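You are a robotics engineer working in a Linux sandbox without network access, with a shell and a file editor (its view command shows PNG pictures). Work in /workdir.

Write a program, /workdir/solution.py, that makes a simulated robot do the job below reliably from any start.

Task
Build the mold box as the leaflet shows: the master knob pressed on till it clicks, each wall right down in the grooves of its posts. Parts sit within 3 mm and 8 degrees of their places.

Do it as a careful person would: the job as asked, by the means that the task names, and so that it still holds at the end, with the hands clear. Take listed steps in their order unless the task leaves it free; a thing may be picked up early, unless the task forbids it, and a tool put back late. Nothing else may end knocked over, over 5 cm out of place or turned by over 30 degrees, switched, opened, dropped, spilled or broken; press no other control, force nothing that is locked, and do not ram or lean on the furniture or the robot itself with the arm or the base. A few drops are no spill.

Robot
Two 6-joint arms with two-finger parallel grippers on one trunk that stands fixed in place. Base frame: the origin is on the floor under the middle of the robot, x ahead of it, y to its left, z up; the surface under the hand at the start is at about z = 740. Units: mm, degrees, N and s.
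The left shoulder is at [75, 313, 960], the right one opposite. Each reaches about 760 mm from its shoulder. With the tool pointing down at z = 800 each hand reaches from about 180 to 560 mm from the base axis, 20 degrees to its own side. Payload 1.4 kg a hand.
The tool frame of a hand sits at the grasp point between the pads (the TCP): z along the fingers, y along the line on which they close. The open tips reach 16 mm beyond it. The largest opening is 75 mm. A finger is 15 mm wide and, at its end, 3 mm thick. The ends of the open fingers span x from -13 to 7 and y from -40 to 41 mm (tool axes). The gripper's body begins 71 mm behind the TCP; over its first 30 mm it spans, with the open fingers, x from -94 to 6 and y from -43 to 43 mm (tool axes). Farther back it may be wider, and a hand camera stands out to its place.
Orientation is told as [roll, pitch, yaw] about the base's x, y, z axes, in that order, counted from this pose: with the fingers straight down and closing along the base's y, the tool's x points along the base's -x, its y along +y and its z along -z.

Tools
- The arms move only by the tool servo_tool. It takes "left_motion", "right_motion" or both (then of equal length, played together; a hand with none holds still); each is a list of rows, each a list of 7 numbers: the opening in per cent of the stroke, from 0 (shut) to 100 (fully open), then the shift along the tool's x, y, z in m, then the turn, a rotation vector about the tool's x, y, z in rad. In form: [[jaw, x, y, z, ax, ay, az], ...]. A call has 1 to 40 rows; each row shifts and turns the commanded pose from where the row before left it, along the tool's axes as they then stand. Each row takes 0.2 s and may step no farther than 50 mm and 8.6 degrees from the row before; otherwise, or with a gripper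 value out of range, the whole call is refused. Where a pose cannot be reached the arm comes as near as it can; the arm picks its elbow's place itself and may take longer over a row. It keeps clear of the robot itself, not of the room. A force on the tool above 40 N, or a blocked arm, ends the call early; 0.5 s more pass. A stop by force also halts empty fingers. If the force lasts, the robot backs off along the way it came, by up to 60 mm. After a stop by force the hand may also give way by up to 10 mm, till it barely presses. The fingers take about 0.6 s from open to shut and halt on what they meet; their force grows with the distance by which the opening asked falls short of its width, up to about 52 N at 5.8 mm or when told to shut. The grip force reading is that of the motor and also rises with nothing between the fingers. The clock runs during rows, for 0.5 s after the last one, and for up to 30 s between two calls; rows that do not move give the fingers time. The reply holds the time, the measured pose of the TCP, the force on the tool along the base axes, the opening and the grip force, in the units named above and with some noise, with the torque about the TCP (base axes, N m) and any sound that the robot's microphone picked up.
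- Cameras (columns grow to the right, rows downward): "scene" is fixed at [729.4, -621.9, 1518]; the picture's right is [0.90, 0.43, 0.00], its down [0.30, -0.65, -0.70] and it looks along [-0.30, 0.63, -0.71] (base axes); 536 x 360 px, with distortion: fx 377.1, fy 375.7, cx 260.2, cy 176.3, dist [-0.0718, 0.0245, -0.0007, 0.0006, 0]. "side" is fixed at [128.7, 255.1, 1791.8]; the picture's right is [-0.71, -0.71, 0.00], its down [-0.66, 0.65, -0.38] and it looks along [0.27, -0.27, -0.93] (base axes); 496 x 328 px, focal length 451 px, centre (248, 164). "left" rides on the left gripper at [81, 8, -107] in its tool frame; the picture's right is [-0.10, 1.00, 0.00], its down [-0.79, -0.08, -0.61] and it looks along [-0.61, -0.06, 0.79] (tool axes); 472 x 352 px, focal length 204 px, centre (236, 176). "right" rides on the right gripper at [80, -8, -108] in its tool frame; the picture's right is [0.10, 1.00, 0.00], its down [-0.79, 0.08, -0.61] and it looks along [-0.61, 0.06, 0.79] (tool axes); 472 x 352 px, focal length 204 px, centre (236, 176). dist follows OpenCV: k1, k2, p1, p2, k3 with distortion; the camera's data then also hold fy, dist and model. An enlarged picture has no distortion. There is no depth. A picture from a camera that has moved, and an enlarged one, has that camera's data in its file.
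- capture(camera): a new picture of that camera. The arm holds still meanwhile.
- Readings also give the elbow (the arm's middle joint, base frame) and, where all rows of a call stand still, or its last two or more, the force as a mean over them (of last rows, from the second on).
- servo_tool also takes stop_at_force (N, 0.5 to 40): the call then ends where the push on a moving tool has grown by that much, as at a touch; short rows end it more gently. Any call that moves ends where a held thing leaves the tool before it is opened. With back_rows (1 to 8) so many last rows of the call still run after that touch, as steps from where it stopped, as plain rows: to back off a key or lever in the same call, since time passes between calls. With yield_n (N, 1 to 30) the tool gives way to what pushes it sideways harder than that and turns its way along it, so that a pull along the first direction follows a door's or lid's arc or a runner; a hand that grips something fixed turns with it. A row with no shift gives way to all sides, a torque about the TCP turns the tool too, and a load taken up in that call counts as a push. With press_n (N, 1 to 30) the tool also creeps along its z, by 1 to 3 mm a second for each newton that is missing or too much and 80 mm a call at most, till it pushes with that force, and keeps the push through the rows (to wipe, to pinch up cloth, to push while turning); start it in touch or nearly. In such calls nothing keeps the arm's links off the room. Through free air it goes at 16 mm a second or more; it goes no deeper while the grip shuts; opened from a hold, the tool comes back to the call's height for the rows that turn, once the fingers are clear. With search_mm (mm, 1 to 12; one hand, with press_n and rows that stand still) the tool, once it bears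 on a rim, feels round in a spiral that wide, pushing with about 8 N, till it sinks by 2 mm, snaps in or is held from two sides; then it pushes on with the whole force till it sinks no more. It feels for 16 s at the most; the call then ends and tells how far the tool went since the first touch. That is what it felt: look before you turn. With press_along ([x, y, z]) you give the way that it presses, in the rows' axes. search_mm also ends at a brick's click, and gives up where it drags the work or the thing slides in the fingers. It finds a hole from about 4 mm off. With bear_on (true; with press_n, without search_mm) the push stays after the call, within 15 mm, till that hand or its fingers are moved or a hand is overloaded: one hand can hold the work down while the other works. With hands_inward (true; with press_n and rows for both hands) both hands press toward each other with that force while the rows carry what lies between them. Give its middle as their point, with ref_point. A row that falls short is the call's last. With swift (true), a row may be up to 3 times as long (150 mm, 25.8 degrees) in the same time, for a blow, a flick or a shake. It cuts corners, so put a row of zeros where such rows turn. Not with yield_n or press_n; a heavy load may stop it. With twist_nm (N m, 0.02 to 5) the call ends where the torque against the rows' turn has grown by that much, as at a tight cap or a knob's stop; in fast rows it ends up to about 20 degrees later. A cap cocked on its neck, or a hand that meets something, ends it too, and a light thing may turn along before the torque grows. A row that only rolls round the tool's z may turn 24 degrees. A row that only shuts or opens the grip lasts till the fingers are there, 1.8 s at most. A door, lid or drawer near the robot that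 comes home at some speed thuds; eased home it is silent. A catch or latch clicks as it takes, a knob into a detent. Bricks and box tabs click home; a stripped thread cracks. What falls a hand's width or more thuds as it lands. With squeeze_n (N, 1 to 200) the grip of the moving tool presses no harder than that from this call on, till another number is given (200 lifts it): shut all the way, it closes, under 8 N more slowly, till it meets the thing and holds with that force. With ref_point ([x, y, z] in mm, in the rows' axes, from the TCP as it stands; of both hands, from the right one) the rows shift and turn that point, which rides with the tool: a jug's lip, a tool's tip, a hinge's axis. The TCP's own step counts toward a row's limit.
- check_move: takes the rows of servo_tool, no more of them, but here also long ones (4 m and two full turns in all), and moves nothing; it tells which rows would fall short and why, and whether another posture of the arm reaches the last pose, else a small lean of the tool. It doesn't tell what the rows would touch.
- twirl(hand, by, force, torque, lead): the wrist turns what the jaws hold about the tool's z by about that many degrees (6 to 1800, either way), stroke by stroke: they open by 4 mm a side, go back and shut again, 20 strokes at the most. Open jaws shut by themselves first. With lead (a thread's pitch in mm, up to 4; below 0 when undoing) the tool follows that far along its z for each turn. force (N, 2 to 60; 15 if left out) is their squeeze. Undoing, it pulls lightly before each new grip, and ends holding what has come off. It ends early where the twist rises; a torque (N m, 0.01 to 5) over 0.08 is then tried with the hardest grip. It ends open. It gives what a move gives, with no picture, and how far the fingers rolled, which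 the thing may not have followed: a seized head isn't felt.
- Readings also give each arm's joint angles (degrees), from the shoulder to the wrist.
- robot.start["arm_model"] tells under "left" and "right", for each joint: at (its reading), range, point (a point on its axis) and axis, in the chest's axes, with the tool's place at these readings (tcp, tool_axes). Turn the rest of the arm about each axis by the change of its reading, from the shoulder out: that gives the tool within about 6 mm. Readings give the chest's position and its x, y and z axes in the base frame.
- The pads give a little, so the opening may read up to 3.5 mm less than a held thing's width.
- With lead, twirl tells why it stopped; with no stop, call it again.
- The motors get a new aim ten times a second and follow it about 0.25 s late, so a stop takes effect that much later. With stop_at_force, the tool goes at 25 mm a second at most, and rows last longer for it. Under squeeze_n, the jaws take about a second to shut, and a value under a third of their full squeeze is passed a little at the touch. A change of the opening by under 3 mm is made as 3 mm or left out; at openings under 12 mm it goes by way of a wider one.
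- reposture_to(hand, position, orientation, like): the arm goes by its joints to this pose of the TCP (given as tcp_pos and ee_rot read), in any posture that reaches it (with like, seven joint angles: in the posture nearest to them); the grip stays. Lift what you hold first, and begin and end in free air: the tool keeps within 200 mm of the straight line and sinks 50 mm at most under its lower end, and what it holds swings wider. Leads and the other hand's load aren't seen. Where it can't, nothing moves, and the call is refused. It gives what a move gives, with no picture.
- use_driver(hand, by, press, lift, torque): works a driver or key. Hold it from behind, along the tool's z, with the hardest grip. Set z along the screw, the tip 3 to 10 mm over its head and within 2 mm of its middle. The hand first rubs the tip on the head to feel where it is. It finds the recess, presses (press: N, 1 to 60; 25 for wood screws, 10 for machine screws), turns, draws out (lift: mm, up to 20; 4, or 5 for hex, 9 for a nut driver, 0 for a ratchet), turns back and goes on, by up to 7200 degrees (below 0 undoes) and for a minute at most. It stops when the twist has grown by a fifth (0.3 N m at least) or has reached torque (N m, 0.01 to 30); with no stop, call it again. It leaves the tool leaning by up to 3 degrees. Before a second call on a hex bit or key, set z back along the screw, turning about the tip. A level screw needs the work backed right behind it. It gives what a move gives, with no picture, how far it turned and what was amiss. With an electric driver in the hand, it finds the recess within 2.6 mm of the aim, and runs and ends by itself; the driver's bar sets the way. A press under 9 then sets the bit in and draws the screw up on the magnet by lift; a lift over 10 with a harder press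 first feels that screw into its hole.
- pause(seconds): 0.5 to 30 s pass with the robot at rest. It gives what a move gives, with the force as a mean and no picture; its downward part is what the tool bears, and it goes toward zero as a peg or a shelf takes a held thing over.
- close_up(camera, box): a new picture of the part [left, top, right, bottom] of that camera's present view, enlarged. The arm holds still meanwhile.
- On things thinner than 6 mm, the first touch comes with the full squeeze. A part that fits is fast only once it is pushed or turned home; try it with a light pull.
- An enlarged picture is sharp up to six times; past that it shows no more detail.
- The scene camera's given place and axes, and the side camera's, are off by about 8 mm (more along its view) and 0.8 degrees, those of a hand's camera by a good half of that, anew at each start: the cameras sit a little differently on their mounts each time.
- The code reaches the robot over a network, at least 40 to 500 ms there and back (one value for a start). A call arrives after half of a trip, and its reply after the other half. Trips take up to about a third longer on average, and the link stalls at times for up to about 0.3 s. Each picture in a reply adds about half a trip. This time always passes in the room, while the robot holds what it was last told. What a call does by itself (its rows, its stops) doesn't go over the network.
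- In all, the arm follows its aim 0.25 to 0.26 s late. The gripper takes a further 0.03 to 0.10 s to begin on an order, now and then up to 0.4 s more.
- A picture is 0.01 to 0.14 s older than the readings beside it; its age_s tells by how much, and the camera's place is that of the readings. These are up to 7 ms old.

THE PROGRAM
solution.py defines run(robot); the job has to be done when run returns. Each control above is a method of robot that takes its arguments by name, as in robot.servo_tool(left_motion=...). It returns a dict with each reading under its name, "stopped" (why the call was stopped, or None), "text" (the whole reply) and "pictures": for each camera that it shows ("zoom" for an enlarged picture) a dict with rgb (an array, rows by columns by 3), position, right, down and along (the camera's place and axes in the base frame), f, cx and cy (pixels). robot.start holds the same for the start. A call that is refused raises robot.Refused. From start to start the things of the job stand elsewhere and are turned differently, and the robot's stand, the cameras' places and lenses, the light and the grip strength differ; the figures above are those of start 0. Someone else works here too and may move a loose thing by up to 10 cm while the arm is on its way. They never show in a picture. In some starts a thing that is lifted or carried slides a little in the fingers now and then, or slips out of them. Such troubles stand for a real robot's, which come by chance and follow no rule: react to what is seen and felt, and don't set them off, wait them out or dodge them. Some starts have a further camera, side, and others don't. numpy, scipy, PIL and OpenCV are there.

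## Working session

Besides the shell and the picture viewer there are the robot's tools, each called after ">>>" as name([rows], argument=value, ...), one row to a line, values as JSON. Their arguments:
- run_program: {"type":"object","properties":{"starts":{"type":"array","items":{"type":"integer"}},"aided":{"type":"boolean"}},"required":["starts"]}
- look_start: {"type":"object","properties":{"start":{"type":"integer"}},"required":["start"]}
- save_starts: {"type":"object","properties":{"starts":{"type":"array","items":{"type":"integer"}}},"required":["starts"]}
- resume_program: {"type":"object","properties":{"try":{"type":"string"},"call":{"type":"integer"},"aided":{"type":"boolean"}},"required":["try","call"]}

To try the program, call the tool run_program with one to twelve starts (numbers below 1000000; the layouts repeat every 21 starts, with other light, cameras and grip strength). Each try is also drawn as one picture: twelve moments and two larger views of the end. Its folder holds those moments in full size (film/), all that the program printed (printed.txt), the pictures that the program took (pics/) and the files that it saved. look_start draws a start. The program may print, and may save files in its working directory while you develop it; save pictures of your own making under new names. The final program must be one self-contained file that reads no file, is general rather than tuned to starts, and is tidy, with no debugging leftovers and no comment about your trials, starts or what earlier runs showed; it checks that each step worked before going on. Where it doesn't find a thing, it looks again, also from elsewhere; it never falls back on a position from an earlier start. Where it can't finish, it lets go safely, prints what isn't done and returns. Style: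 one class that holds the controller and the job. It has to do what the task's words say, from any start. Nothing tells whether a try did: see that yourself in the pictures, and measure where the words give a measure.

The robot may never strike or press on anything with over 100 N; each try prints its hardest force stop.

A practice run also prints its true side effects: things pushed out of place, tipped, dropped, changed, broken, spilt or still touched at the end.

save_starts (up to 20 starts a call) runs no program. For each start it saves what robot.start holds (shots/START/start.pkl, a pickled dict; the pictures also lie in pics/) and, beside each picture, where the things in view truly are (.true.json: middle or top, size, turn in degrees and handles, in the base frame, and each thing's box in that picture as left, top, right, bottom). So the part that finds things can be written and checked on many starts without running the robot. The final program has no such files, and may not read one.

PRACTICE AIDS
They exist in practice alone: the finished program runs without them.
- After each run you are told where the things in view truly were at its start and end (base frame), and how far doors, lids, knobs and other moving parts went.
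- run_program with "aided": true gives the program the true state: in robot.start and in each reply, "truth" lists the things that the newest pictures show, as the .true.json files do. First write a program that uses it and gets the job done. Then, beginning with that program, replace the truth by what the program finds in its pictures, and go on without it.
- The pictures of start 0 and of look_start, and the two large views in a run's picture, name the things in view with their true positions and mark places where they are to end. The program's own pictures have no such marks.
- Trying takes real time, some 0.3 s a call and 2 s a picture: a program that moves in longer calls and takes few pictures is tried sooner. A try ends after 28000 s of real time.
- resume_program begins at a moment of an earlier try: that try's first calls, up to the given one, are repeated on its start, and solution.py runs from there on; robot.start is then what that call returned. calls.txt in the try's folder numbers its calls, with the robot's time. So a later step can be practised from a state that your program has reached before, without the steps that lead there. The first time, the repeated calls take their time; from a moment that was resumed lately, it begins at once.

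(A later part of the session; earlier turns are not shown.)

```bash
cd /workdir && cat src/e_control.py src/f_see.py
```

```text
# ---------------------------------------------------------------------------
# The controller and the job.
# ---------------------------------------------------------------------------

# An arm's errors: six joint offsets, six sags per N m, and a nudge of its camera about the TCP.
ERROR_MEAN = np.r_[np.zeros(6), np.radians([0, 0, 0.2, 0.1, 0.3, 0]), np.zeros(6)]
ERROR_SPREAD = np.r_[np.radians([2.5] * 6 + [0.01, 0.1, 0.1, 0.2, 0.3, 0.1]), [0.7] * 3,
                     np.radians([0.5] * 3)]
MODEL_SPREAD = np.r_[[0.3] * 3, np.radians([0.08] * 3)]
BACKLASH = np.radians(0.1)
DEAD_BAND = np.radians([0.2, 0.45, 0.55, 0.5, 0.27, 0.3])
USUAL_TORQUES = np.array([0, 9.0, 5.0, 0.5, 0, 0])

STAND_OFF = 50.0
PICK_SPARE, RELEASE_SPARE = 18.0, 12.0
REGRASP_COSTS = {KNOB: 3.0, POST: 3.0, LONG_WALL: 20.0, SHORT_WALL: 20.0}


@dataclass(eq=False)
class Thing:
    kind: Kind
    pose: np.ndarray
    on: "Thing"


class Setback(Exception):
    """A step did not work."""


class MoldBox:
    """Builds the mold box with two soft arms, by what their hand cameras see."""

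    def __init__(self, robot):
        self.robot, self.reply = robot, robot.start
        self.arms = [self.new_arm("right", -1), self.new_arm("left", 1)]
        self.plate = None
        self.things = []
        self.sightings = []

    def new_arm(self, name, side):
        start = self.robot.start
        chest = pose_of(start["chest position"], np.array(start["chest axes"]).T)
        x, y, _ = start["arm_model"][name]["point"][0]
        picture = start["pictures"][name]
        arm = SimpleNamespace(name=name, side=side, root=upright(apply(chest, (x, y, 0))),
                              errors=ERROR_MEAN.copy(), lead=np.zeros(6), jaw=FULL_OPENING,
                              held=None, hold=None)
        arm.aim = self.reading(arm)
        arm.mount = inverse(arm.aim) @ camera_pose(picture)
        arm.grey = np.full(3, 100.0)
        arm.frame = view_of(picture, arm.mount, arm.grey)
        return arm

    # -- Where a hand is ----------------------------------------------------

    def reading(self, arm):
        """The tool's pose as the motors tell it."""
        turn = Rotation.from_euler("xyz", self.reply[arm.name + "_ee_rot"], degrees=True)
        return pose_of(self.reply[arm.name + "_tcp_pos"], turn.as_matrix() @ TOOL_DOWN)

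    def opening(self, arm):
        return self.reply[arm.name + "_gripper_width"]

    def joint_errors(self, arm, angles):
        return arm.errors[:6] + arm.errors[6:12] * gravity_torques(arm.root, angles)

    def tool(self, arm, reading=None):
        """The tool's true pose at a reading, by default the latest."""
        angles = backward(arm.root, self.reading(arm) if reading is None else reading)
        return forward(arm.root, angles + self.joint_errors(arm, angles))[0]

    def angles_for(self, arm, pose):
        """The motors' angles that put the tool at a true pose."""
        true = backward(arm.root, pose)
        return true - self.joint_errors(arm, true - arm.errors[:6])

    def reading_for(self, arm, pose):
        return forward(arm.root, self.angles_for(arm, pose))[0]

    def mount(self, arm):
        """The camera's true pose on the tool."""
        return nudged(np.eye(4), arm.errors[12:]) @ arm.mount

    def calibrate(self):
        """Fits both arms' errors and the plate's place to all sightings of the plate."""
        size = len(ERROR_MEAN)
        for _ in range(3):
            information = np.diag(np.r_[ERROR_SPREAD, ERROR_SPREAD, 100, 100, 1] ** -2.0)
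            pull = information @ np.r_[np.concatenate([ERROR_MEAN - arm.errors
                                                       for arm in self.arms]), 0, 0, 0]
            for seen in self.sightings:
                arm = self.arms[seen.arm]
                tool, points, axes = forward(
                    arm.root, seen.angles + arm.errors[:6] + arm.errors[6:12] * seen.torques)
                plate = tool @ self.mount(arm) @ seen.plate
                miss = difference(self.plate.pose, plate)
                joints = np.c_[np.cross(axes, plate[:3, 3] - points), axes].T
                own = tool[:3, :3].T
                shifts = np.c_[own, np.zeros((3, 3))].T
                turns = np.c_[np.cross(own, plate[:3, 3] - tool[:3, 3]), own].T
                rates = np.zeros((6, len(pull)))
                rates[:, seen.arm * size:][:, :size] = np.c_[joints, joints * seen.torques,
                                                             shifts, turns]
                rates[[0, 1, 5], [-3, -2, -1]] = -1
                weight = np.linalg.inv(seen.noise + np.outer(joints[:, 0], joints[:, 0])
                                       * BACKLASH ** 2)
                information += rates.T @ weight @ rates
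                pull += rates.T @ weight @ miss
            step = np.linalg.solve(information, pull)
            for index, arm in enumerate(self.arms):
                arm.errors = arm.errors + step[index * size:][:size]
            self.plate.pose = nudged(self.plate.pose, np.r_[step[-3:-1], 0, 0, 0, step[-1]])

    # -- Moving -------------------------------------------------------------

    def send(self, arm, aims, **options):
        """Plays one row for each aim; tells whether the arm followed to the last."""
        rows, ends = [], []
        for aim in aims:
            for end in self.line(arm, aim, 48.0, 8.0):
                step = inverse(arm.aim) @ end
                rows.append([float(value) for value in (100 * arm.jaw / FULL_OPENING,
                             *step[:3, 3] / 1000, *rotation_vector(step[:3, :3]))])
                arm.aim = end
                ends.append(end)
        for first in range(0, len(rows), 40):
            arm.aim = ends[first:first + 40][-1]
            self.reply = self.robot.servo_tool(**{arm.name + "_motion": rows[first:first + 40]},
                                               **options)
            off, turned = gap(self.reading(arm), arm.aim)
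            log("send", arm.name, len(rows), options, difference(self.reading(arm), arm.aim)[:3], self.reply[arm.name + "_contact_force"], self.reply["stopped"], level=1)  # DBG
            if remarks(self.reply): log("remark", remarks(self.reply))  # DBG
            if self.reply["stopped"] or off > 25 or turned > 6:
                arm.aim = self.reading(arm)
                return False
        return True

    def line(self, arm, aim, pace=20.0, turn=5.0):
        """Aims along a straight line to an aim, at most pace mm apart."""
        step = difference(aim, arm.aim)
        count = int(max(gap(aim, arm.aim) / np.array([pace, turn]))) + 1
        return [nudged(arm.aim, step * share) for share in np.linspace(0, 1, count + 1)[1:]]

    def glide(self, arm, aim, pace=20.0, **options):
        return self.send(arm, self.line(arm, aim, pace), **options)

    def set_jaw(self, arm, opening):
        arm.jaw = float(np.clip(opening, 0, FULL_OPENING))
        self.send(arm, [arm.aim] * 3)

    def obstacles(self, *without):
        """The things that no hand holds, but for those named."""
        without += tuple(arm.held for arm in self.arms)
        return [(thing.kind, self.place_of(thing)) for thing in self.things if thing not in without]

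    def other(self, arm):
        return self.arms[1 - self.arms.index(arm)]

    def limbs(self, arm, tool):
        """An arm's hand, forearm and upper arm as obstacles, with its tool at a pose."""
        joints = forward(arm.root, backward(arm.root, tool))[1]
        links = [pose_of(first, Rotation.align_vectors([last - first], [UP])[0].as_matrix())
                 for first, last in zip(joints[1:3], joints[2:4])]
        return [(HAND, tool)] + [(LINK, link) for link in links]

    def place_of(self, thing):
        return self.place_of(thing.on) @ thing.pose if thing.on else thing.pose

    def clearance(self, points, poses, obstacles, enough=16.0):
        """For each pose of the points, how near they come to the table or an obstacle."""
        x, y, z = np.float32(np.swapaxes(poses[:, :3], 0, 1)) @ np.float32(ring(points, 1).T)
        nearest = np.minimum(z.min(axis=1) - TABLE, enough)
        for kind, pose in obstacles:
            corners = self.around(kind, pose, enough)
            low, high = corners.min(axis=0), corners.max(axis=0) + UP * PEG_HEIGHT * (kind is PLATE)
            close = np.nonzero((z < high[2]) & (x > low[0]) & (x < high[0])
                               & (y > low[1]) & (y < high[1]))
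            local = apply(inverse(pose), np.c_[x[close], y[close], z[close]])
            np.minimum.at(nearest, close[0], clearances(local, kind.shape.solids))
        return nearest

    def route(self, arm, stops):
        """True poses and aims along a way through the stops, by the joints."""
        angles = np.array([np.clip(self.angles_for(arm, stop), *JOINT_LIMITS) for stop in stops])
        path = []
        for first, last in zip(angles[:-1], angles[1:]):
            way = [forward(arm.root, between)[0] for between in np.linspace(first, last, 9)]
            longest = np.max([gap(*pair) for pair in zip(way[1:], way)], axis=0)
            count = int(8 * max(longest / [30.0, 6.0])) + 1
            path += list(np.linspace(first, last, count + 1)[1:])
        aims = [forward(arm.root, between)[0] for between in path]
        return np.array([self.tool(arm, aim) for aim in aims]), aims

    def travel(self, arm, goal):
        """Takes the hand, with what it holds, over everything to a pose in free air."""
        self.park(self.other(arm))
        self.fly(arm, goal)

    def fly(self, arm, goal):
        if leeway(self.angles_for(arm, goal)) < -2:
            raise Setback(f"a pose is out of the {arm.name} arm's reach")
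        start = self.tool(arm, arm.aim)
        points = np.vstack(hand_points(max(arm.jaw, self.opening(arm))))
        if arm.held:
            points = np.vstack([points, apply(arm.hold, lattice(arm.held.kind.low,
                                                                arm.held.kind.high, 12))])
        obstacles = self.obstacles() + self.limbs(self.other(arm), self.tool(self.other(arm)))
        margin = min(15.0, self.clearance(points, np.array([start, goal]), obstacles).min() - 1)
        ready = pose_of((380, 180 * arm.side, 960), tool_axes(0, 15))
        for detour, lift in product(([], [ready]), (0, 25, 50, 90, 140)):
            level = max(start[2, 3], goal[2, 3]) + lift
            high = [shifted(pose, UP * (min(level - pose[2, 3], 40 + lift))) for pose in (start, goal)]
            poses, aims = self.route(arm, [start, high[0], *detour, high[1], goal])
            if self.clearance(points, poses, obstacles).min() >= margin:
                if not self.send(arm, aims + aims[-1:]):
                    raise Setback(f"the {arm.name} arm was stopped on its way")
                return
        raise Setback(f"no free way for the {arm.name} hand")

    def park(self, arm):
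        aside = pose_of((280, 450 * arm.side, 980), tool_axes(0, 5))
        if gap(self.tool(arm), aside)[0] > 50:
            self.fly(arm, aside)

    # -- Seeing -------------------------------------------------------------

    def look(self, arm, points=None):
        """A picture from a hand, enlarged about the points if any are given."""
        if points is None:
            picture = self.robot.capture(camera=arm.name)["pictures"][arm.name]
        else:
            frame = arm.frame._replace(pose=self.tool(arm) @ self.mount(arm))
            size = np.array(frame.tones.shape[1::-1], float)
            pixels = np.clip(project(frame, points), 0, size)
            half = size * np.clip((np.ptp(pixels, axis=0) / size).max(), 1 / 6, 1) / 2
            middle = np.clip((pixels.min(axis=0) + pixels.max(axis=0)) / 2, half, size - half)
            frame_box = [float(edge) for edge in np.r_[middle - half, middle + half]]
            picture = self.robot.close_up(camera=arm.name, box=frame_box)["pictures"]["zoom"]
        return view_of(picture, self.tool(arm) @ self.mount(arm), arm.grey)

    def around(self, kind, pose, margin):
        return apply(pose, list(product(*zip(kind.low - margin, kind.high + margin))))

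    def screens(self, arm, view, *without):
        """All that may hide something in a view, but for the things named."""
        shapes = []
        for hand in self.arms:
            tool = view.pose @ inverse(self.mount(arm)) if hand is arm else self.tool(hand)
            shapes.append(placed(hand_shape(self.opening(hand)), tool))
            if hand.held and hand.held not in without:
                shapes.append(placed(hand.held.kind.shape, tool @ hand.hold))
        return joined(shapes + [placed(kind.shape, pose) for kind, pose in self.obstacles(*without)])

    def sight_fingers(self, arm):
        """Finds how the camera sits on the hand, and what colour it gives the table."""
        picture = self.robot.capture(camera=arm.name)["pictures"][arm.name]["rgb"]
        rows, columns = picture.shape[:2]
        arm.grey = np.median(picture[:rows // 3, columns // 8:-columns // 8], axis=(0, 1))
        hand = kind_of("hand", hand_shape(self.opening(arm)), "dark", (30, 130, 55), -30, probes=())
        view = self.look(arm, self.around(hand, self.tool(arm), 0))
        view = view._replace(pose=arm.frame.pose)
        fits = []
        for depth in (-12, -6, 0, 6, 12):
            pose = pose_of(view.pose[:3, 2] * depth)
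            pose = shifted(pose, slide_to_match(view, hand.shape, pose, hand.colour, 40))
            fits.append(fit_shape([view], hand.shape, pose, believed(np.eye(4), 6, 0.3),
                                  spans=(12, 8, 5, 3, 2, 2), colour=hand.colour))
        fit = max(fits, key=merit_of)
        show("fingers", view, hand.shape, fit)  # DBG
        if fit.support < 0.6:
            return False
        arm.mount = inverse(fit.pose) @ arm.frame.pose
        return True

    def note_plate(self, arm, view, fit):
        """Learns from a sighting of the plate; returns the view from where it truly was taken."""
        angles = backward(arm.root, self.reading(arm))
        noise = 4 * np.linalg.inv(fit.information + believed(fit.pose, 50, 10)[1])
        self.sightings.append(SimpleNamespace(
            arm=self.arms.index(arm), angles=angles, torques=gravity_torques(arm.root, angles),
            plate=inverse(view.pose) @ fit.pose, noise=noise + np.diag(MODEL_SPREAD ** 2)))
        log("plate", arm.name, round(fit.support, 2), fit.count, "miss", difference(fit.pose, self.plate.pose) * [1, 1, 1, 57.3, 57.3, 57.3], "sig", np.sqrt(np.diag(noise)) * [1, 1, 1, 57.3, 57.3, 57.3], level=1)  # DBG
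        self.calibrate()
        return view._replace(pose=self.plate.pose @ inverse(fit.pose) @ view.pose)

    def find_plate(self, arm):
        """The first sighting of the plate by a hand."""
        wide = self.look(arm)
        screens = self.screens(arm, wide, self.plate)
        rests = [upright(UP * PLATE_HEIGHT, yaw) for yaw in range(-90, 90, 15)]
        tint = tint_of(wide, PLATE.colour)
        for _ in range(3):
            score, rough = sweep(wide, tint, PLATE, table_grid(8, 800), rests, screens)
            if score < 0.5:
                break
            blank(wide, tint, self.around(PLATE, rough, 0))
            guesses = [shifted(rest, rough[:3, 3] * [1, 1, 0] + UP * TABLE) for rest in rests]
            fit = best_fit(wide, PLATE, guesses, 30, 6, screens, 10)
            if fit.support > 0.5:
                view = self.look(arm, self.around(PLATE, fit.pose, 25))
                fit = best_fit(view, PLATE, [fit.pose], 10, 4, screens, 6)
                show("first plate", view, PLATE.shape, fit, screens)  # DBG
            if fit.support > 0.7:
                if self.plate is None:
                    self.plate = self.add(PLATE, upright(np.r_[fit.pose[:2, 3], TABLE + PLATE_HEIGHT],
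                                                         yaw_of(fit.pose)))
                if abs(wrapped(yaw_of(fit.pose) - yaw_of(self.plate.pose))) > 90:
                    fit = fit._replace(pose=fit.pose @ upright((0, 0, 0), 180))
                self.note_plate(arm, view, fit)
                return True
        return False

    def sight_plate(self, arm, rough=False):
        """A view of the plate from where it truly was taken, or None."""
        view = self.look(arm, self.around(PLATE, self.plate.pose, 25 if rough else 12))
        screens = self.screens(arm, view, self.plate)
        belief = believed(self.plate.pose, 4, 1)
        fit = fit_shape([view], PLATE.shape, self.plate.pose, belief, screens, (6, 4, 3, 2, 1.5))
        if rough or fit.support < 0.75:
            fit = max(fit, best_fit(view, PLATE, [self.plate.pose], 15, 3, screens, 30), key=merit_of)
        show("plate", view, PLATE.shape, fit, screens)  # DBG
        return self.note_plate(arm, view, fit) if fit.support > 0.65 and fit.count > 40 else None

    def add(self, kind, pose, on=None):
        """Puts a thing on the map; its pose counts from the thing it is on, if any."""
        self.things.append(Thing(kind, pose, on))
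        return self.things[-1]

    def forget(self, thing):
        self.things = [other for other in self.things if thing not in (other, other.on)]

    def known(self, kind):
        return [thing for thing in self.things if thing.kind is kind]

    def viewpoint(self, arm, target, yaw, tilt, distance):
        """A tool pose, within reach or None, whose camera sees the target beside the fingers."""
        axes = tool_axes(yaw, tilt)
        ray = np.array([-0.3, 0, 0.954])
        pose = pose_of(target - axes @ (arm.mount[:3, 3] + distance * ray), axes)
        return pose if leeway(self.angles_for(arm, pose)) > 2 else None

    def lookouts(self, arm):
        """Poses high over the near part of the table."""
        poses = [pose_of((x, y * arm.side, z), tool_axes(-yaw * arm.side, tilt))
                 for x, y, z, yaw, tilt in ((400, 150, 1040, 15, 18), (430, 150, 1050, 15, 40),
                                            (340, 300, 990, 0, 3), (450, 330, 1040, 0, 25),
                                            (370, 60, 980, 35, 5), (400, 400, 1020, -25, 15))]
        return [pose for pose in poses if leeway(self.angles_for(arm, pose)) > 0]

    def learn_arm(self, arm):
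        """Calibrates an arm on the plate, from far and from near."""
        for pose in self.lookouts(arm):
            self.travel(arm, pose)
            if self.sight_fingers(arm) and self.find_plate(arm):
                break
        else:
            raise Setback(f"the {arm.name} hand does not see the plate")
        away = self.plate.pose[:2, 3] - arm.root[:2, 3]
        heading, seen = np.degrees(np.arctan2(away[1], away[0])), 0
        for turn, tilt, distance in ((0, 25, 330), (40, 25, 310), (0, 35, 280), (-40, 25, 310),
                                     (0, 5, 330), (75, 15, 330), (-75, 15, 330)):
            pose = self.viewpoint(arm, self.plate.pose[:3, 3], heading + turn, tilt, distance)
            if pose is not None:
                self.travel(arm, pose)
                seen += self.sight_plate(arm, rough=True) is not None
        if seen < 2:
            raise Setback(f"the {arm.name} arm could not be calibrated")
        for pose in self.lookouts(arm)[1::-1]:
            self.travel(arm, pose)
            if not self.known(LEAFLET):
                self.find_leaflet(arm)
            self.scan(arm)
```

```bash
cd /workdir && cat src/g_map.py src/h_plan.py
```

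```text
    # -- Keeping the map ----------------------------------------------------

    def find_leaflet(self, arm):
        wide = self.look(arm)
        screens = self.screens(arm, wide)
        rests = [upright((0, 0, 0), yaw) for yaw in range(-60, 61, 5)]
        score, rough = sweep(wide, tint_of(wide, LEAFLET.colour), LEAFLET, table_grid(12, 1000),
                             rests, screens)
        if score > 0.7:
            fit = best_fit(wide, LEAFLET, [rough], (30, 30, 3), (0.7, 0.7, 10), screens, 20)
            show("leaflet", wide, LEAFLET.shape, fit, screens)  # DBG
            if fit.support > 0.6 and fit.count > 80:
                self.add(LEAFLET, upright(np.r_[fit.pose[:2, 3], TABLE], yaw_of(fit.pose)))

    def examine(self, arm, kind, guesses, mm, degrees, *without):
        """A close look at a thing on the table; its fit, or None if it is not there."""
        view = self.look(arm, self.around(kind, guesses[0], 10 + mm))
        screens = self.screens(arm, view, *without)
        depth = np.linalg.norm(guesses[0][:3, 3] - view.pose[:3, 3])
        fit = best_fit(view, kind, guesses, (mm, mm, 1 + depth / 150), (0.7, 0.7, degrees), screens,
                       mm * view.f / depth)
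        shown = shown_share(view, kind, fit.pose, screens) or 0.0
        show(f"{kind.name} {shown:.2f}", view, kind.shape, fit, screens)  # DBG
        return fit if fit.support > 0.55 and fit.count > 30 and shown > 0.7 else None

    def standing(self, pose):
        return upright(np.r_[pose[:2, 3], TABLE], yaw_of(pose))

    def scan(self, arm):
        """Brings the map up to date with what a hand sees from where it is."""
        wide = self.look(arm)
        for kind, count in ((HOLDER, 1), (KNOB, 1), (POST, 4)):
            tint = tint_of(wide, kind.colour)
            for thing in self.known(kind):
                pose = self.tool(arm) @ arm.hold if thing is arm.held else self.place_of(thing)
                shown = shown_share(wide, kind, pose, self.screens(arm, wide, thing))
                if shown is not None and shown < 0.25 and not thing.on and thing is not arm.held:
                    log("gone", kind.name, pose[:3, 3], shown)  # DBG
                    self.forget(thing)
                else:
                    blank(wide, tint, self.around(kind, pose, 4))
            for _ in range(count + 2):
                if len(self.known(kind)) == count or not self.find(arm, kind, wide, tint):
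                    break

    def find(self, arm, kind, wide, tint):
        """Examines the likeliest spot for a thing and rules it out; False if there is none."""
        yaws = {HOLDER: range(0, 180, 15), POST: range(0, 360, 15), KNOB: range(0, 45, 15)}[kind]
        rests = [upright((0, 0, 0), yaw) for yaw in yaws]
        score, rough = sweep(wide, tint, kind, table_grid(8 if kind is HOLDER else 4, 790),
                             rests if kind is HOLDER else rests[:1], self.screens(arm, wide))
        if score < 0.35:
            return False
        fit = self.examine(arm, kind, [shifted(rest, rough[:3, 3]) for rest in rests], 12, 10)
        blank(wide, tint, self.around(kind, fit.pose if fit else rough, 2))
        if fit and in_frame(wide, project(wide, self.around(kind, fit.pose, 0))).all():
            log("found", kind.name, fit.pose[:3, 3], yaw_of(fit.pose), round(score, 2), round(fit.support, 2))  # DBG
            thing = self.add(kind, self.standing(fit.pose))
            if kind is HOLDER:
                self.fill_holder(arm, thing)
        return True

    def fill_holder(self, arm, holder):
        """Finds which way round the holder stands, and which walls are in it."""
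        view = self.look(arm, self.around(HOLDER, shifted(holder.pose, UP * 20), 25))
        screens = self.screens(arm, view)
        ways = []
        for turn in (0, 180):
            pose = holder.pose @ upright((0, 0, 0), turn)
            pose = fit_shape([view], HOLDER.shape, pose, believed(pose, 4, 1), NOTHING, (6, 4, 2)).pose
            fits = []
            for y, kind in SLOTS:
                guess = pose @ pose_of((0, y, SLOT_FLOOR))
                fits.append(fit_shape([view], kind.shape, guess, believed(guess, 1, 1),
                                      joined([screens, placed(HOLDER.shape, pose)]), (3, 2)))
                show(f"in holder {turn}", view, kind.shape, fits[-1], screens)  # DBG
            ways.append((sum(map(merit_of, fits)), turn, fits))
        _, turn, fits = max(ways, key=lambda way: way[0])
        log("holder ways", [(round(w[0]), [round(float(f.support), 2) for f in w[2]]) for w in ways])  # DBG
        holder.pose = holder.pose @ upright((0, 0, 0), turn)
        for (y, kind), fit in zip(SLOTS, fits):
            if fit.support > 0.4:
                self.add(kind, pose_of((0, y, SLOT_FLOOR)), holder)

    def all_found(self):
        return all(len(self.known(kind)) >= count for kind, count in
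                   ((KNOB, 1), (POST, 4), (LONG_WALL, 2), (SHORT_WALL, 2)))

    def survey(self):
        """Looks from one lookout after another until every part is on the map."""
        for arm in self.arms[::-1]:
            for pose in self.lookouts(arm):
                if self.all_found():
                    return
                self.travel(arm, pose)
                self.scan(arm)

    # -- Planning -----------------------------------------------------------

    def strain(self, arm, tools):
        """What speaks against each tool pose, and the way down to it; infinite out of reach."""
        free = np.inf
        for height in (0, STAND_OFF + 15):
            raised = tools + pose_of(UP * height) - np.eye(4)
            angles = backward(arm.root, raised) - arm.errors[:6] - arm.errors[6:12] * USUAL_TORQUES
            free = np.minimum(free, leeway(angles))
        camera = tools[:, :3, :3] @ arm.mount[:3, 3]
        steepness = np.degrees(np.arcsin(camera[:, 2] / np.linalg.norm(camera, axis=1)))
        cost = (np.maximum(18 - free, 0) / 10) ** 2 + ((steepness - 35) / 30) ** 2
        return np.where(free > 0.5, cost, np.inf)

    def grasp_costs(self, kind, poses, obstacles, spare):
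        """The cost of each grasp by each arm, for each pose of a part, the jaws spare mm wider."""
        grasps = GRASPS[kind]
        tools = (poses[:, None] @ grasps.poses).reshape(-1, 4, 4)
        widths = np.tile(grasps.widths, len(poses))
        costs = np.array([self.strain(arm, tools) for arm in self.arms])
        for width in np.unique(widths):
            rows = np.flatnonzero(np.isfinite(costs).any(axis=0) & (widths == width))
            room = self.room(tools[rows], min(width + spare, FULL_OPENING), obstacles)
            costs[:, rows] += np.where(room > 1, (np.maximum(8 - room, 0) / 4) ** 2, np.inf)
        return costs.reshape(2, len(poses), -1).transpose(1, 0, 2) + grasps.drawbacks / 2

    def room(self, tools, opening, obstacles):
        """How much room the hand has at each pose and on its way down to it."""
        fingers, body = hand_points(opening)
        room = np.full(len(tools), np.inf)
        for points, margin, heights in ((body, 4, (0,)), (fingers, 0, (0, 20))):
            for height in heights:
                free = room > 0
                raised = tools[free] + pose_of(UP * height) - np.eye(4)
                nearest = self.clearance(points, raised, obstacles, 8 + margin)
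                room[free] = np.minimum(room[free], nearest - margin)
        return room

    def stages(self, obstacles):
        """Upright poses on free spots of the table, where a part can be taken anew."""
        x, y = np.meshgrid(np.arange(330, 520, 30), np.arange(-360, 361, 30))
        spots = np.c_[x.ravel(), y.ravel(), np.full(x.size, TABLE)]
        room = np.full(len(spots), 120.0)
        for kind, pose in obstacles:
            local = apply(inverse(pose), spots)[:, :2]
            outside = np.maximum(np.maximum(kind.low[:2] - local, local - kind.high[:2]), 0)
            room = np.minimum(room, np.linalg.norm(outside, axis=1))
        chosen = [spots[np.argmax(room - 0.15 * np.hypot(spots[:, 0] - 400, spots[:, 1] - y))]
                  for y in (-180, 0, 180)]
        return np.array([upright(spot, yaw) for spot in np.unique(chosen, axis=0)
                         for yaw in range(0, 360, 30)])

    def destinations(self, kind, sites, thing=None):
        """For each site, the poses that a part may go to next and what each grasp costs from there.

        The site's own poses come first, then those on the table.
        """
        obstacles = self.obstacles(thing)
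        stages = self.stages(obstacles)
        staged = self.grasp_costs(kind, stages, obstacles, PICK_SPARE)
        for site in sites:
            goals = self.plate.pose @ site.poses
            costs = self.grasp_costs(kind, goals, obstacles, RELEASE_SPARE)
            onward = (staged + costs.min(axis=0)).min(axis=(1, 2)) + REGRASP_COSTS[kind]
            yield (np.concatenate([goals, stages]),
                   np.concatenate([costs, staged + onward[:, None, None]]))

    def plan(self, step):
        """Matches the loose parts to the empty sites; returns the best move for a site of the step."""
        kind = step[0].kind
        sites = [site for other in STEPS for site in other
                 if site.kind is kind and not self.occupant(site)]
        loose = [thing for thing in self.known(kind) if thing.on is not self.plate]
        if not loose:
            raise Setback(f"no {kind.name} is to be seen")
        picks = np.array([self.grasp_costs(kind, self.place_of(thing)[None], self.obstacles(thing),
                                           PICK_SPARE)[0] for thing in loose])
        onward = np.array([costs.min(axis=0) for _, costs in self.destinations(kind, sites)])
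        costs = picks[:, None] + onward
        due = np.array([any(site is other for other in step) for site in sites])
        table = np.minimum(costs.min(axis=(2, 3)), 1e3) * np.where(due, 1.1, 1) - 2e3 * due
        row, column = min(zip(*linear_sum_assignment(table)), key=table.__getitem__)
        arm, grasp = np.unravel_index(costs[row, column].argmin(), picks.shape[1:])
        log("plan", kind.name, costs[row, column].min(), self.arms[arm].name, grasp)  # DBG
        if np.isinf(costs[row, column, arm, grasp]):
            raise Setback(f"no {kind.name} can be reached")
        return self.arms[arm], loose[row], grasp, sites[column]

    def occupant(self, site):
        for thing in self.known(site.kind):
            if thing.on is self.plate and gap(thing.pose, site.poses[0])[0] < 10:
                return thing
        return None
```

```bash
cd /workdir && cat src/i_work.py src/z_run.py; cat tools/build.py tools/devtail.py tools/ed.py tools/lg.sh tools/rp.py tools/replay.py tools/jl.py; cat exp/x1.py exp/x2.py; ls runs
```

```text
    # -- Taking and setting down --------------------------------------------

    def aim_for(self, arm, pose):
        return forward(arm.root, self.angles_for(arm, pose) + arm.lead)[0]

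    def come_down(self, arm, pose, afresh=False):
        """Comes to a true pose with every joint turning the way it will go on downwards.

        Friction then holds each joint back alike every time, and the lead that makes up for
        it is learnt. Returns by how many mm and degrees the tool missed.
        """
        angles = self.angles_for(arm, pose)
        way = angles - self.angles_for(arm, shifted(pose, UP * 10))
        sense = np.where(way > -0.001, 1, -1)
        sense[[0, 4, 5]] = 1
        way = sense * np.maximum(np.abs(way), 4 * DEAD_BAND)
        if afresh:
            arm.lead = sense * DEAD_BAND
        above, *rest = [forward(arm.root, angles + arm.lead - share * way)[0]
                        for share in (1, 0.75, 0.5, 0.25, 0.08, 0, 0)]
        if not self.send(arm, self.line(arm, above) + [above] + rest):
            raise Setback(f"the {arm.name} hand met something")
        arm.lead = arm.lead + (0.9 if afresh else 0.6) * (angles - backward(arm.root, self.reading(arm)))
        log("come", difference(self.tool(arm), pose) * [1, 1, 1, 57.3, 57.3, 57.3], level=1)  # DBG
        return gap(self.tool(arm), pose)

    def settle(self, arm, pose, within, afresh=False):
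        for attempt in range(3):
            self.come_down(arm, pose, afresh and attempt == 0)
            miss = difference(self.tool(arm), pose)
            if np.linalg.norm(miss[:3] * [1, 1, 0.5]) < within:
                break

    def assembly(self, base):
        """A thing and all that stands on it: the things, and their joint shape."""
        parts = [thing for thing in self.things
                 if thing.on is base and all(thing is not arm.held for arm in self.arms)]
        shape = joined([base.kind.shape] + [placed(part.kind.shape, part.pose) for part in parts])
        return [base] + parts, shape

    def sight_holder(self, arm, holder, pose):
        things, shape = self.assembly(holder)
        view = self.look(arm, self.around(HOLDER, shifted(pose, UP * 20), 25))
        screens = self.screens(arm, view, *things)
        belief = believed(pose, (5, 5, 2), (0.5, 0.5, 2))
        start = shifted(pose, slide_to_match(view, HOLDER.shape, pose, HOLDER.colour, 15, screens))
        fit = max((fit_shape([view], shape, guess, belief, screens, (10, 6, 4, 3, 2, 1.5))
                   for guess in (pose, start)), key=merit_of)
        show("holder", view, shape, fit, screens)  # DBG
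        return fit if fit.support > 0.55 and fit.count > 60 else None

    def sight_part(self, arm, thing, pose, mm):
        """Where a loose part is, as the hand that is about to take it sees it."""
        kind = thing.kind
        if thing.on:
            fit = self.sight_holder(arm, thing.on, pose @ inverse(thing.pose))
            fit = fit and fit._replace(pose=fit.pose @ thing.pose)
        else:
            turns = {POST: (0, 90, 180, 270), KNOB: (0, 15, -15)}.get(kind, (0,))
            fit = self.examine(arm, kind, [pose @ upright((0, 0, 0), turn) for turn in turns],
                               mm, 8, thing)
        if fit is None:
            self.forget(thing.on or thing)
            raise Setback(f"the {kind.name} is not where it was")
        log("part", kind.name, difference(fit.pose, pose) * [1, 1, 1, 57.3, 57.3, 57.3], round(fit.support, 2))  # DBG
        return upright(fit.pose[:3, 3], yaw_of(fit.pose))

    def sight_hold(self, arm):
        """Finds how the part lies in the fingers, where it may have slid."""
        kind, tool = arm.held.kind, self.tool(arm)
        down = -tool[2, :3]
        corners = [self.around(kind, tool @ shifted(arm.hold, down * slid), 3) for slid in (0, 12)]
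        view = self.look(arm, np.vstack(corners))._replace(pose=self.mount(arm))
        screens = placed(hand_shape(self.opening(arm)), np.eye(4))
        mm, degrees = (3, 1, 3), (1, 3, 1)
        fit = fit_shape([view], kind.shape, arm.hold, believed(arm.hold, mm, degrees), screens,
                        (10, 6, 4, 3, 2, 2))
        if fit.support < 0.7:
            for slid in np.arange(-4, 25, 2.0):
                guess = shifted(arm.hold, down * slid)
                fit = max(fit, fit_shape([view], kind.shape, guess, believed(guess, mm, degrees),
                                         screens, (10, 6, 4, 3, 2, 2)), key=merit_of)
        show("hold", view, kind.shape, fit, screens)  # DBG
        log("hold", difference(fit.pose, arm.hold) * [1, 1, 1, 57.3, 57.3, 57.3], round(fit.support, 2), fit.count)  # DBG
        arm.hold, arm.close_view = fit.pose, view

    def pick(self, arm, thing, grasp):
        kind = thing.kind
        hand, width = GRASPS[kind].poses[grasp], GRASPS[kind].widths[grasp]
        arm.jaw = min(width + PICK_SPARE, FULL_OPENING)
        self.travel(arm, shifted(self.place_of(thing) @ hand, UP * STAND_OFF))
        pose = self.sight_part(arm, thing, self.place_of(thing), 10)
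        if kind is POST and gap(pose, thing.pose)[1] > 30:
            thing.pose = self.standing(pose)
            return False
        if kind is KNOB:
            hand = upright((0, 0, 0), yaw_of(thing.pose) - yaw_of(pose)) @ hand
        self.come_down(arm, shifted(pose @ hand, UP * 30), afresh=True)
        self.settle(arm, pose @ hand, 1.5)
        pose = self.sight_part(arm, thing, pose, 3)
        if max(gap(self.tool(arm), pose @ hand)) > 2.0:
            self.settle(arm, pose @ hand, 1.5)
        self.set_jaw(arm, 0)
        log("grip", self.opening(arm), self.reply[arm.name + "_grasp_force"], difference(self.tool(arm), pose @ hand)[:3])  # DBG
        arm.held, arm.hold = thing, inverse(self.tool(arm)) @ pose
        self.rise(arm, STAND_OFF)
        self.sight_hold(arm)
        return True

    def rise(self, arm, height):
        """Goes straight up."""
        start = self.tool(arm)
        angles = self.angles_for(arm, start)
        way = self.angles_for(arm, shifted(start, UP * 10)) - angles
        lead = backward(arm.root, arm.aim) - angles
        arm.lead = np.where(np.abs(way) > 0.002, np.sign(way) * DEAD_BAND, lead)
        steps = [step for step in (2, 6, 12, 20, 35, 50, 70) if step < height] + [height]
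        self.send(arm, [self.aim_for(arm, shifted(start, UP * step)) for step in steps])
        log("rise", difference(self.tool(arm), start) * [1, 1, 1, 57.3, 57.3, 57.3], level=1)  # DBG

    def watch(self, arm, tool, target):
        """Brings the other hand to where it sees the face of a wall that this one holds."""
        watcher = self.other(arm)
        limbs = self.limbs(arm, tool) + self.limbs(arm, shifted(tool, UP * -POST_HEIGHT))
        screens = joined([placed(hand_shape(4), tool)] + [placed(kind.shape, pose) for kind, pose
                         in self.obstacles() + limbs[1:3] if kind.colour != "green"])
        corners = apply(target, [(x, 0, z) for x in (-30, 30) for z in (3, 25)])
        points, options = np.vstack(hand_points(FULL_OPENING)), []
        for yaw, tilt, distance in product(range(-150, 151, 15), (15, 30, 45), (270, 330)):
            pose = self.viewpoint(watcher, target[:3, 3], yaw, tilt, distance)
            if pose is not None:
                eye = apply(pose, watcher.mount[:3, 3])
                facing = abs((eye - target[:3, 3]) @ target[:3, 1]) / distance
                room = self.clearance(points, pose[None], self.obstacles() + limbs, 70)[0]
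                if room > 35:
                    options.append((facing + room / 200 - distance / 1000
                                    - hidden(corners, eye, screens.solids).mean(), pose))
        log("watch", len(options), max(o[0] for o in options))  # DBG
        self.fly(watcher, max(options, key=lambda option: option[0])[1])

    def sight_site(self, arm, points):
        """A view of the points, with its camera placed by the plate and all that stands on it."""
        things, shape = self.assembly(self.plate)
        view = self.look(arm, points)
        screens = self.screens(arm, view, *things)
        fit = fit_shape([view], shape, self.plate.pose, believed(self.plate.pose, 3, 0.4),
                        screens, (8, 5, 3, 2, 1.5))
        show("site", view, shape, fit, screens)  # DBG
        log("site", arm.name, difference(fit.pose, self.plate.pose) * [1, 1, 1, 57.3, 57.3, 57.3], round(fit.support, 2), fit.count, level=1)  # DBG
        return view._replace(pose=self.plate.pose @ inverse(fit.pose) @ view.pose)

    def sight_held(self, arm):
        """Where the part in a hand truly is over the plate."""
        thing = arm.held
        self.sight_hold(arm)
        view = self.sight_site(arm, self.around(PLATE, self.plate.pose, 5) if thing.kind in (KNOB, POST) else
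                               self.around(thing.kind, shifted(self.tool(arm) @ arm.hold, UP * -25), 25))
        tool = view.pose @ inverse(self.mount(arm))
        pose = tool @ arm.hold
        if thing.kind not in (KNOB, POST):
            side = self.sight_site(self.other(arm), self.around(thing.kind, shifted(pose, UP * -15), 22))
            own = arm.close_view._replace(pose=view.pose)
            screens = self.screens(arm, view, thing)
            fit = fit_shape([own, side], thing.kind.shape, pose, believed(pose, 3, 3), screens,
                            (12, 8, 5, 3, 2, 1.5))
            show("both", side, thing.kind.shape, fit, screens)  # DBG
            show("both", own, thing.kind.shape, fit, screens)  # DBG
            log("both", difference(inverse(tool) @ fit.pose, arm.hold) * [1, 1, 1, 57.3, 57.3, 57.3], round(fit.support, 2), fit.count)  # DBG
            pose, arm.hold = fit.pose, inverse(tool) @ fit.pose
        return pose

    def place(self, arm, site, grasp):
        thing = arm.held
        (poses, costs), = self.destinations(thing.kind, [site], thing)
        index = costs[:, self.arms.index(arm), grasp].argmin()
        seat = poses[index]
        if index >= len(site.poses):
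            goal = seat @ inverse(arm.hold)
            self.travel(arm, shifted(goal, UP * 25))
            self.settle(arm, shifted(goal, UP * 6), 1.5, afresh=True)
            self.send(arm, [self.aim_for(arm, shifted(goal, UP * z)) for z in (3, 0, -2, -4)])
            thing.pose, thing.on = seat, None
        else:
            if thing.kind is KNOB:
                seat = seat @ upright((0, 0, 0), yaw_of(GRASPS[KNOB].poses[grasp] @ arm.hold))
            self.travel(arm, shifted(seat @ inverse(arm.hold), UP * (site.entry + 25)))
            if thing.kind not in (KNOB, POST):
                self.watch(arm, shifted(seat @ inverse(arm.hold), UP * site.entry), shifted(seat, UP * site.entry))
            for attempt in range(5):
                pose = self.sight_held(arm)
                miss = difference(inverse(seat) @ pose, np.eye(4))
                log("miss", miss * [1, 1, 1, 57.3, 57.3, 57.3])  # DBG
                goal = self.tool(arm) @ arm.hold @ inverse(pose) @ seat @ inverse(arm.hold)
                if attempt == 4 or attempt and np.hypot(*miss[:2]) < 0.6:
                    break
                self.settle(arm, shifted(goal, UP * (site.entry + 4)), 0.6, attempt == 0)
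            for z in list(np.arange(site.entry - 6, 0, -15)) + [-3]:
                self.glide(arm, self.aim_for(arm, shifted(goal, UP * z)), pace=3)
                step = difference(inverse(seat) @ self.tool(arm) @ inverse(goal) @ seat, np.eye(4)) * [1, 1, 1, 57.3, 57.3, 57.3]
                log("down", z, step, self.reply[arm.name + "_contact_force"])  # DBG
                if step[2] - z > 5:
                    break
            along = [float(v) for v in arm.aim[:3, :3].T @ -UP]
            if step[2] > 5:
                log("blocked", difference(inverse(seat) @ self.sight_held(arm), np.eye(4)) * [1, 1, 1, 57.3, 57.3, 57.3])  # DBG
                self.send(arm, [arm.aim] * 5, press_n=10, press_along=along, search_mm=3)
                log("search", difference(self.tool(arm), goal) * [1, 1, 1, 57.3, 57.3, 57.3], remarks(self.reply))  # DBG
            if thing.kind is KNOB:
                for force in (15, 22, 30):
                    self.send(arm, [arm.aim] * 8, press_n=force, press_along=along)
                    log("press", force, difference(self.tool(arm), goal) * [1, 1, 1, 57.3, 57.3, 57.3], self.reply[arm.name + "_mean force"], remarks(self.reply))  # DBG
                    if "click" in self.reply["text"]:
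                        break
            log("seated", difference(inverse(seat) @ self.sight_held(arm), np.eye(4)) * [1, 1, 1, 57.3, 57.3, 57.3])  # DBG
            thing.pose, thing.on = inverse(self.plate.pose) @ seat, self.plate
        self.send(arm, [self.aim_for(arm, self.tool(arm))] * 2)
        self.set_jaw(arm, GRASPS[thing.kind].widths[grasp] + RELEASE_SPARE)
        log("opened", difference(self.tool(arm), goal)[:3], self.reply[arm.name + "_contact_force"])  # DBG
        arm.held = None
        self.rise(arm, STAND_OFF)

    def build(self):
        for arm in self.arms:
            self.learn_arm(arm)
        self.survey()
        for step in STEPS:
            for _ in range(8):
                if all(self.occupant(site) for site in step):
                    break
                arm, thing, grasp, site = self.plan(step)
                if self.pick(arm, thing, grasp):
                    self.place(arm, site, grasp)


def run(robot):
    MoldBox(robot).build()
import sys,glob
final='final' in sys.argv
extra=[a for a in sys.argv[1:] if a.endswith('.py')]
t=''.join(open(n).read() for n in sorted(glob.glob('/workdir/src/[a-z]_*.py')))
if final: t=''.join(l for l in t.splitlines(True) if not l.rstrip().endswith('# DBG'))
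else: t+=''.join('\n'+open(e).read() for e in extra)+open('/workdir/tools/devtail.py').read()
open('/workdir/solution.py','w').write(t); compile(t,'solution.py','exec'); print(len(t.splitlines()),'lines')


import pickle as _pickle, traceback as _traceback, time as _time
np.set_printoptions(precision=2, suppress=True, linewidth=220)
STORE = {}; _LOG = []; _CALLS = []; _SHOWN = []; REPLAY = False
def log(*a, level=0):
    _LOG.append(f"{level} [{len(_CALLS)}] " + " ".join(str(np.round(x, 2)) if isinstance(x, float) else str(x) for x in a))
def show(name, view, shape, fit, screens=NOTHING):
    log("fit", name, round(float(fit.support), 2), fit.count, level=2)
    if REPLAY: _SHOWN.append((len(_CALLS), name, view, shape, fit, screens))
class _Recorder:
    def __init__(s, robot):
        s._r = robot; s.start = robot.start; s.Refused = robot.Refused
    def __getattr__(s, name):
        def call(**kw):
            try: r = getattr(s._r, name)(**kw)
            except s.Refused as e:
                _CALLS.append((name, kw, str(e))); raise
            _CALLS.append((name, kw, r)); return r
        return call
_real_run = run
def run(robot):
    t0 = _time.process_time()
    try: _real_run(_Recorder(robot))
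    except Exception:
        log(_traceback.format_exc()); print("EXC", _traceback.format_exc()[-160:])
    log("cpu", _time.process_time() - t0)
    if not REPLAY:
        _pickle.dump((dict(robot.start), _CALLS), open("calls.pkl", "wb"))
        _pickle.dump({k: (tuple(tuple(x) if isinstance(x, View) else x for x in v) if isinstance(v, tuple) else v) for k, v in STORE.items()}, open("store.pkl", "wb"))
        open("log.txt", "w").write("\n".join(_LOG) + "\n")

def remarks(reply):
    return [l for l in reply["text"].splitlines() if not l.startswith(("left_", "right_", "time", "chest", "left joints", "right joints"))]
def sub(f,a,b):
    f='/workdir/src/'+f if '/' not in f else f
    s=open(f).read(); assert s.count(a)==1,(f,a[:60],s.count(a)); open(f,'w').write(s.replace(a,b))
def cut(f,a,b,new):
    """replace from a up to (not including) b (or the end)"""
    f='/workdir/src/'+f if '/' not in f else f
    s=open(f).read(); assert s.count(a)==1,(f,a,s.count(a)); i=s.index(a); j=len(s) if b is None else s.index(b,i+1); open(f,'w').write(s[:i]+new+s[j:])
#!/bin/bash
# lg.sh RUN FROM TO [maxlevel]
f=$(ls -d /workdir/runs/*$1* | tail -1)/log.txt
awk -v a=$2 -v b=$3 -v m=${4:-0} '{ if ($2 ~ /^\[[0-9]+\]$/) {n=substr($2,2,length($2)-2)+0; show=(n>=a && n<=b && $1<=m); if (show) {$1=""; print substr($0,2,260)}} else if (show) print substr($0,1,200) }' $f
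# rp.py RUN calls,comma [cols] [scale] : draw fits at these calls (cached replay)
import sys; sys.path.insert(0,'/workdir/tools')
from replay import *
def shown(run):
    f=rundir(run)+'/shown.pkl'
    if not os.path.exists(f):
        g=replay(run)
        pickle.dump([(i,n,(v.tones.astype(np.float16),)+tuple(v)[1:],tuple(sh),tuple(ft),tuple(scr)) for i,n,v,sh,ft,scr in g['_SHOWN']],open(f,'wb'))
    return [(i,n,View(v[0].astype(np.float32),*v[1:]),Shape(*sh),Fit(*ft),Shape(*scr)) for i,n,v,sh,ft,scr in pickle.load(open(f,'rb'))]
if __name__=='__main__':
    a=sys.argv; want=[int(x) for x in a[2].split(',')]
    sh=[x for x in shown(a[1]) if x[0] in want]
    draw(sh[:16],int(a[3]) if len(a)>3 else 3,float(a[4]) if len(a)>4 else 1.0)
"""replay(run, own=True, upto=None): runs that run's solution (or the current one) on its recorded replies."""
import sys; sys.path.insert(0,'/workdir/tools')
from dev import *
class End(BaseException): pass
class Fake:
    class Refused(Exception): pass
    def __init__(s,start,calls,upto): s.start=start; s.calls=calls[:upto]; s.i=0
    def __getattr__(s,name):
        def call(**kw):
            if s.i>=len(s.calls) or s.calls[s.i][0]!=name: raise End(s.i)
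            r=s.calls[s.i][2]; s.i+=1
            if isinstance(r,str): raise s.Refused(r)
            return r
        return call
def rundir(run): return sorted(glob.glob(f'/workdir/runs/*{run}'))[-1]
def replay(run,own=True,upto=None,patch=None):
    d=rundir(run); start,calls=pickle.load(open(d+'/calls.pkl','rb'))
    g={}; f=d+'/solution.py' if own else '/workdir/solution.py'; exec(compile(open(f).read(),f,'exec'),g); g['REPLAY']=True
    init=g['MoldBox'].__init__
    def keep(self,robot): g['job']=self; init(self,robot)
    g['MoldBox'].__init__=keep
    if patch: patch(g)
    try: g['run'](Fake(start,calls,upto))
    except End as e: print('replay ended at call',e,'of',len(calls))
    return g
def draw(shown,cols=4,s=1.0,plain=False):
    sheet([cv2.resize(rgb_of(v),None,fx=s,fy=s,interpolation=cv2.INTER_CUBIC) if plain else overlay(v,placed(sh,f.pose),scr,s=s) for i,n,v,sh,f,scr in shown],cols,labels=[f'{i} {n} {f.support:.2f} {f.count}' for i,n,v,sh,f,scr in shown])
if __name__=='__main__':
    # replay.py RUN FIRST LAST [name filter] [cols] [scale]
    a=sys.argv; g=replay(a[1],upto=int(a[3])+1)
    sh=[x for x in g['_SHOWN'] if int(a[2])<=x[0]<=int(a[3]) and (len(a)<5 or any(k in x[1] for k in a[4].split(',')))]
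    print(len(sh),'fits'); draw(sh[-16:],int(a[5]) if len(a)>5 else 4,float(a[6]) if len(a)>6 else 1.0)
import sys; sys.path.insert(0,'/workdir/tools')
from replay import *
def jl(run,a,b,rows=False):
    start,calls=pickle.load(open(rundir(run)+'/calls.pkl','rb'))
    for h in ('right','left'):
        x,y,_=start['arm_model'][h]['point'][0]
        chest=pose_of(start["chest position"], np.array(start["chest axes"]).T)
        root=upright(apply(chest,(x,y,0))); aim=readpose(start,h); q=None; t=0
        for i,(n,kw,r) in enumerate(calls,1):
            if n=='servo_tool' and h+'_motion' in kw:
                qs=[backward(root,aim)]
                for row in kw[h+'_motion']:
                    aim=aim@pose_of(np.array(row[1:4])*1000,rotation(row[4:])); qs.append(backward(root,aim))
                qs=np.degrees(qs); q0=q; q=np.degrees(backward(root,readpose(r,h)))
                if a<=i<=b: print(i,h[0],f"{r['time']:.1f}",'q',q,'lag',q-qs[-1],'way',qs[-1]-qs[max(0,len(qs)-5)])
if __name__=='__main__': jl(sys.argv[1],int(sys.argv[2]),int(sys.argv[3]))
def _build(self):
    arm=self.arms[0]; rng=np.random.default_rng(0)
    P=pose_of((500,0,830),tool_axes(0,30))
    poses,aims=self.route(arm,[self.tool(arm),shifted(P,UP*120),P]); self.send(arm,aims)
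    q0=backward(arm.root,P); F=lambda q: forward(arm.root,q)[0]
    sense=np.array([1,1,1,-1,1,1])
    R=lambda: np.degrees(backward(arm.root,self.reading(arm))-q0)
    D=np.radians([.05,.1,.1,.1,.08,.08])*sense
    self.send(arm,[F(q0-k*D) for k in (6,12,18,18,12,6,3,0)]); log('start',R(),np.degrees(q0))
    for k in range(3):
        self.reply=self.robot.pause(seconds=2); log('pause',R())
    for k in list(range(1,13))+list(range(10,-14,-2)):
        self.send(arm,[F(q0+k*D)]); log('stair',k,R(),R()-np.degrees(k*D),difference(self.reading(arm),P)[:3])
MoldBox.build=_build
def _build(self):
    arm=self.arms[0]; rng=np.random.default_rng(0)
    P=pose_of((520,20,850),tool_axes(20,28))
    poses,aims=self.route(arm,[self.tool(arm),shifted(P,UP*120),P]); self.send(arm,aims)
    F=lambda q: forward(arm.root,q)[0]
    sense=np.array([1,1,1,-1,1,1])
    for prof in ((1,1,.7,.4,.15,0),(1,1,.5,0),(1,1,0),(2,2,1,0),(3,3,2,1,0),(1,1,.5,-.15,0),(2,2,1,-.25,0),(2,2,1,-.5,0),(1,1,-1,-1,.6,.6,-.35,-.35,.15,.15,0),(1,-1,.85,-.7,.55,-.4,.25,-.1,0),(.6,.6,0),(1,1,.9,.8,.7,.6,.5,.4,.3,.2,.1,0)):
        L=[];X=[]
        for k in range(14):
            Q=shifted(P,rng.normal(0,1.5,3)); q0=backward(arm.root,Q)
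            self.send(arm,[F(q0-s*4*DEAD_BAND*sense) for s in prof+(0,)]); L.append(np.degrees(backward(arm.root,self.reading(arm))-q0)); X.append(difference(self.reading(arm),Q)[:3])
        log(prof,'mean',np.mean(L,0),'std',np.std(L,0),'xyz',np.mean(X,0).round(1),np.std(X,0))
MoldBox.build=_build
002_start0
004_start0
005_start0
006_start0
007_start0
007_start14
007_start4
007_start9
008_start6
009_start0
009_start1
009_start11
009_start13
009_start16
009_start17
009_start18
009_start19
009_start20
009_start3
009_start5
009_start7
010_start11
010_start19
011_start11
011_start19
012_start11
012_start19
013_start0
014_start0
015_start0
016_start0
017_start0
018_start0
```

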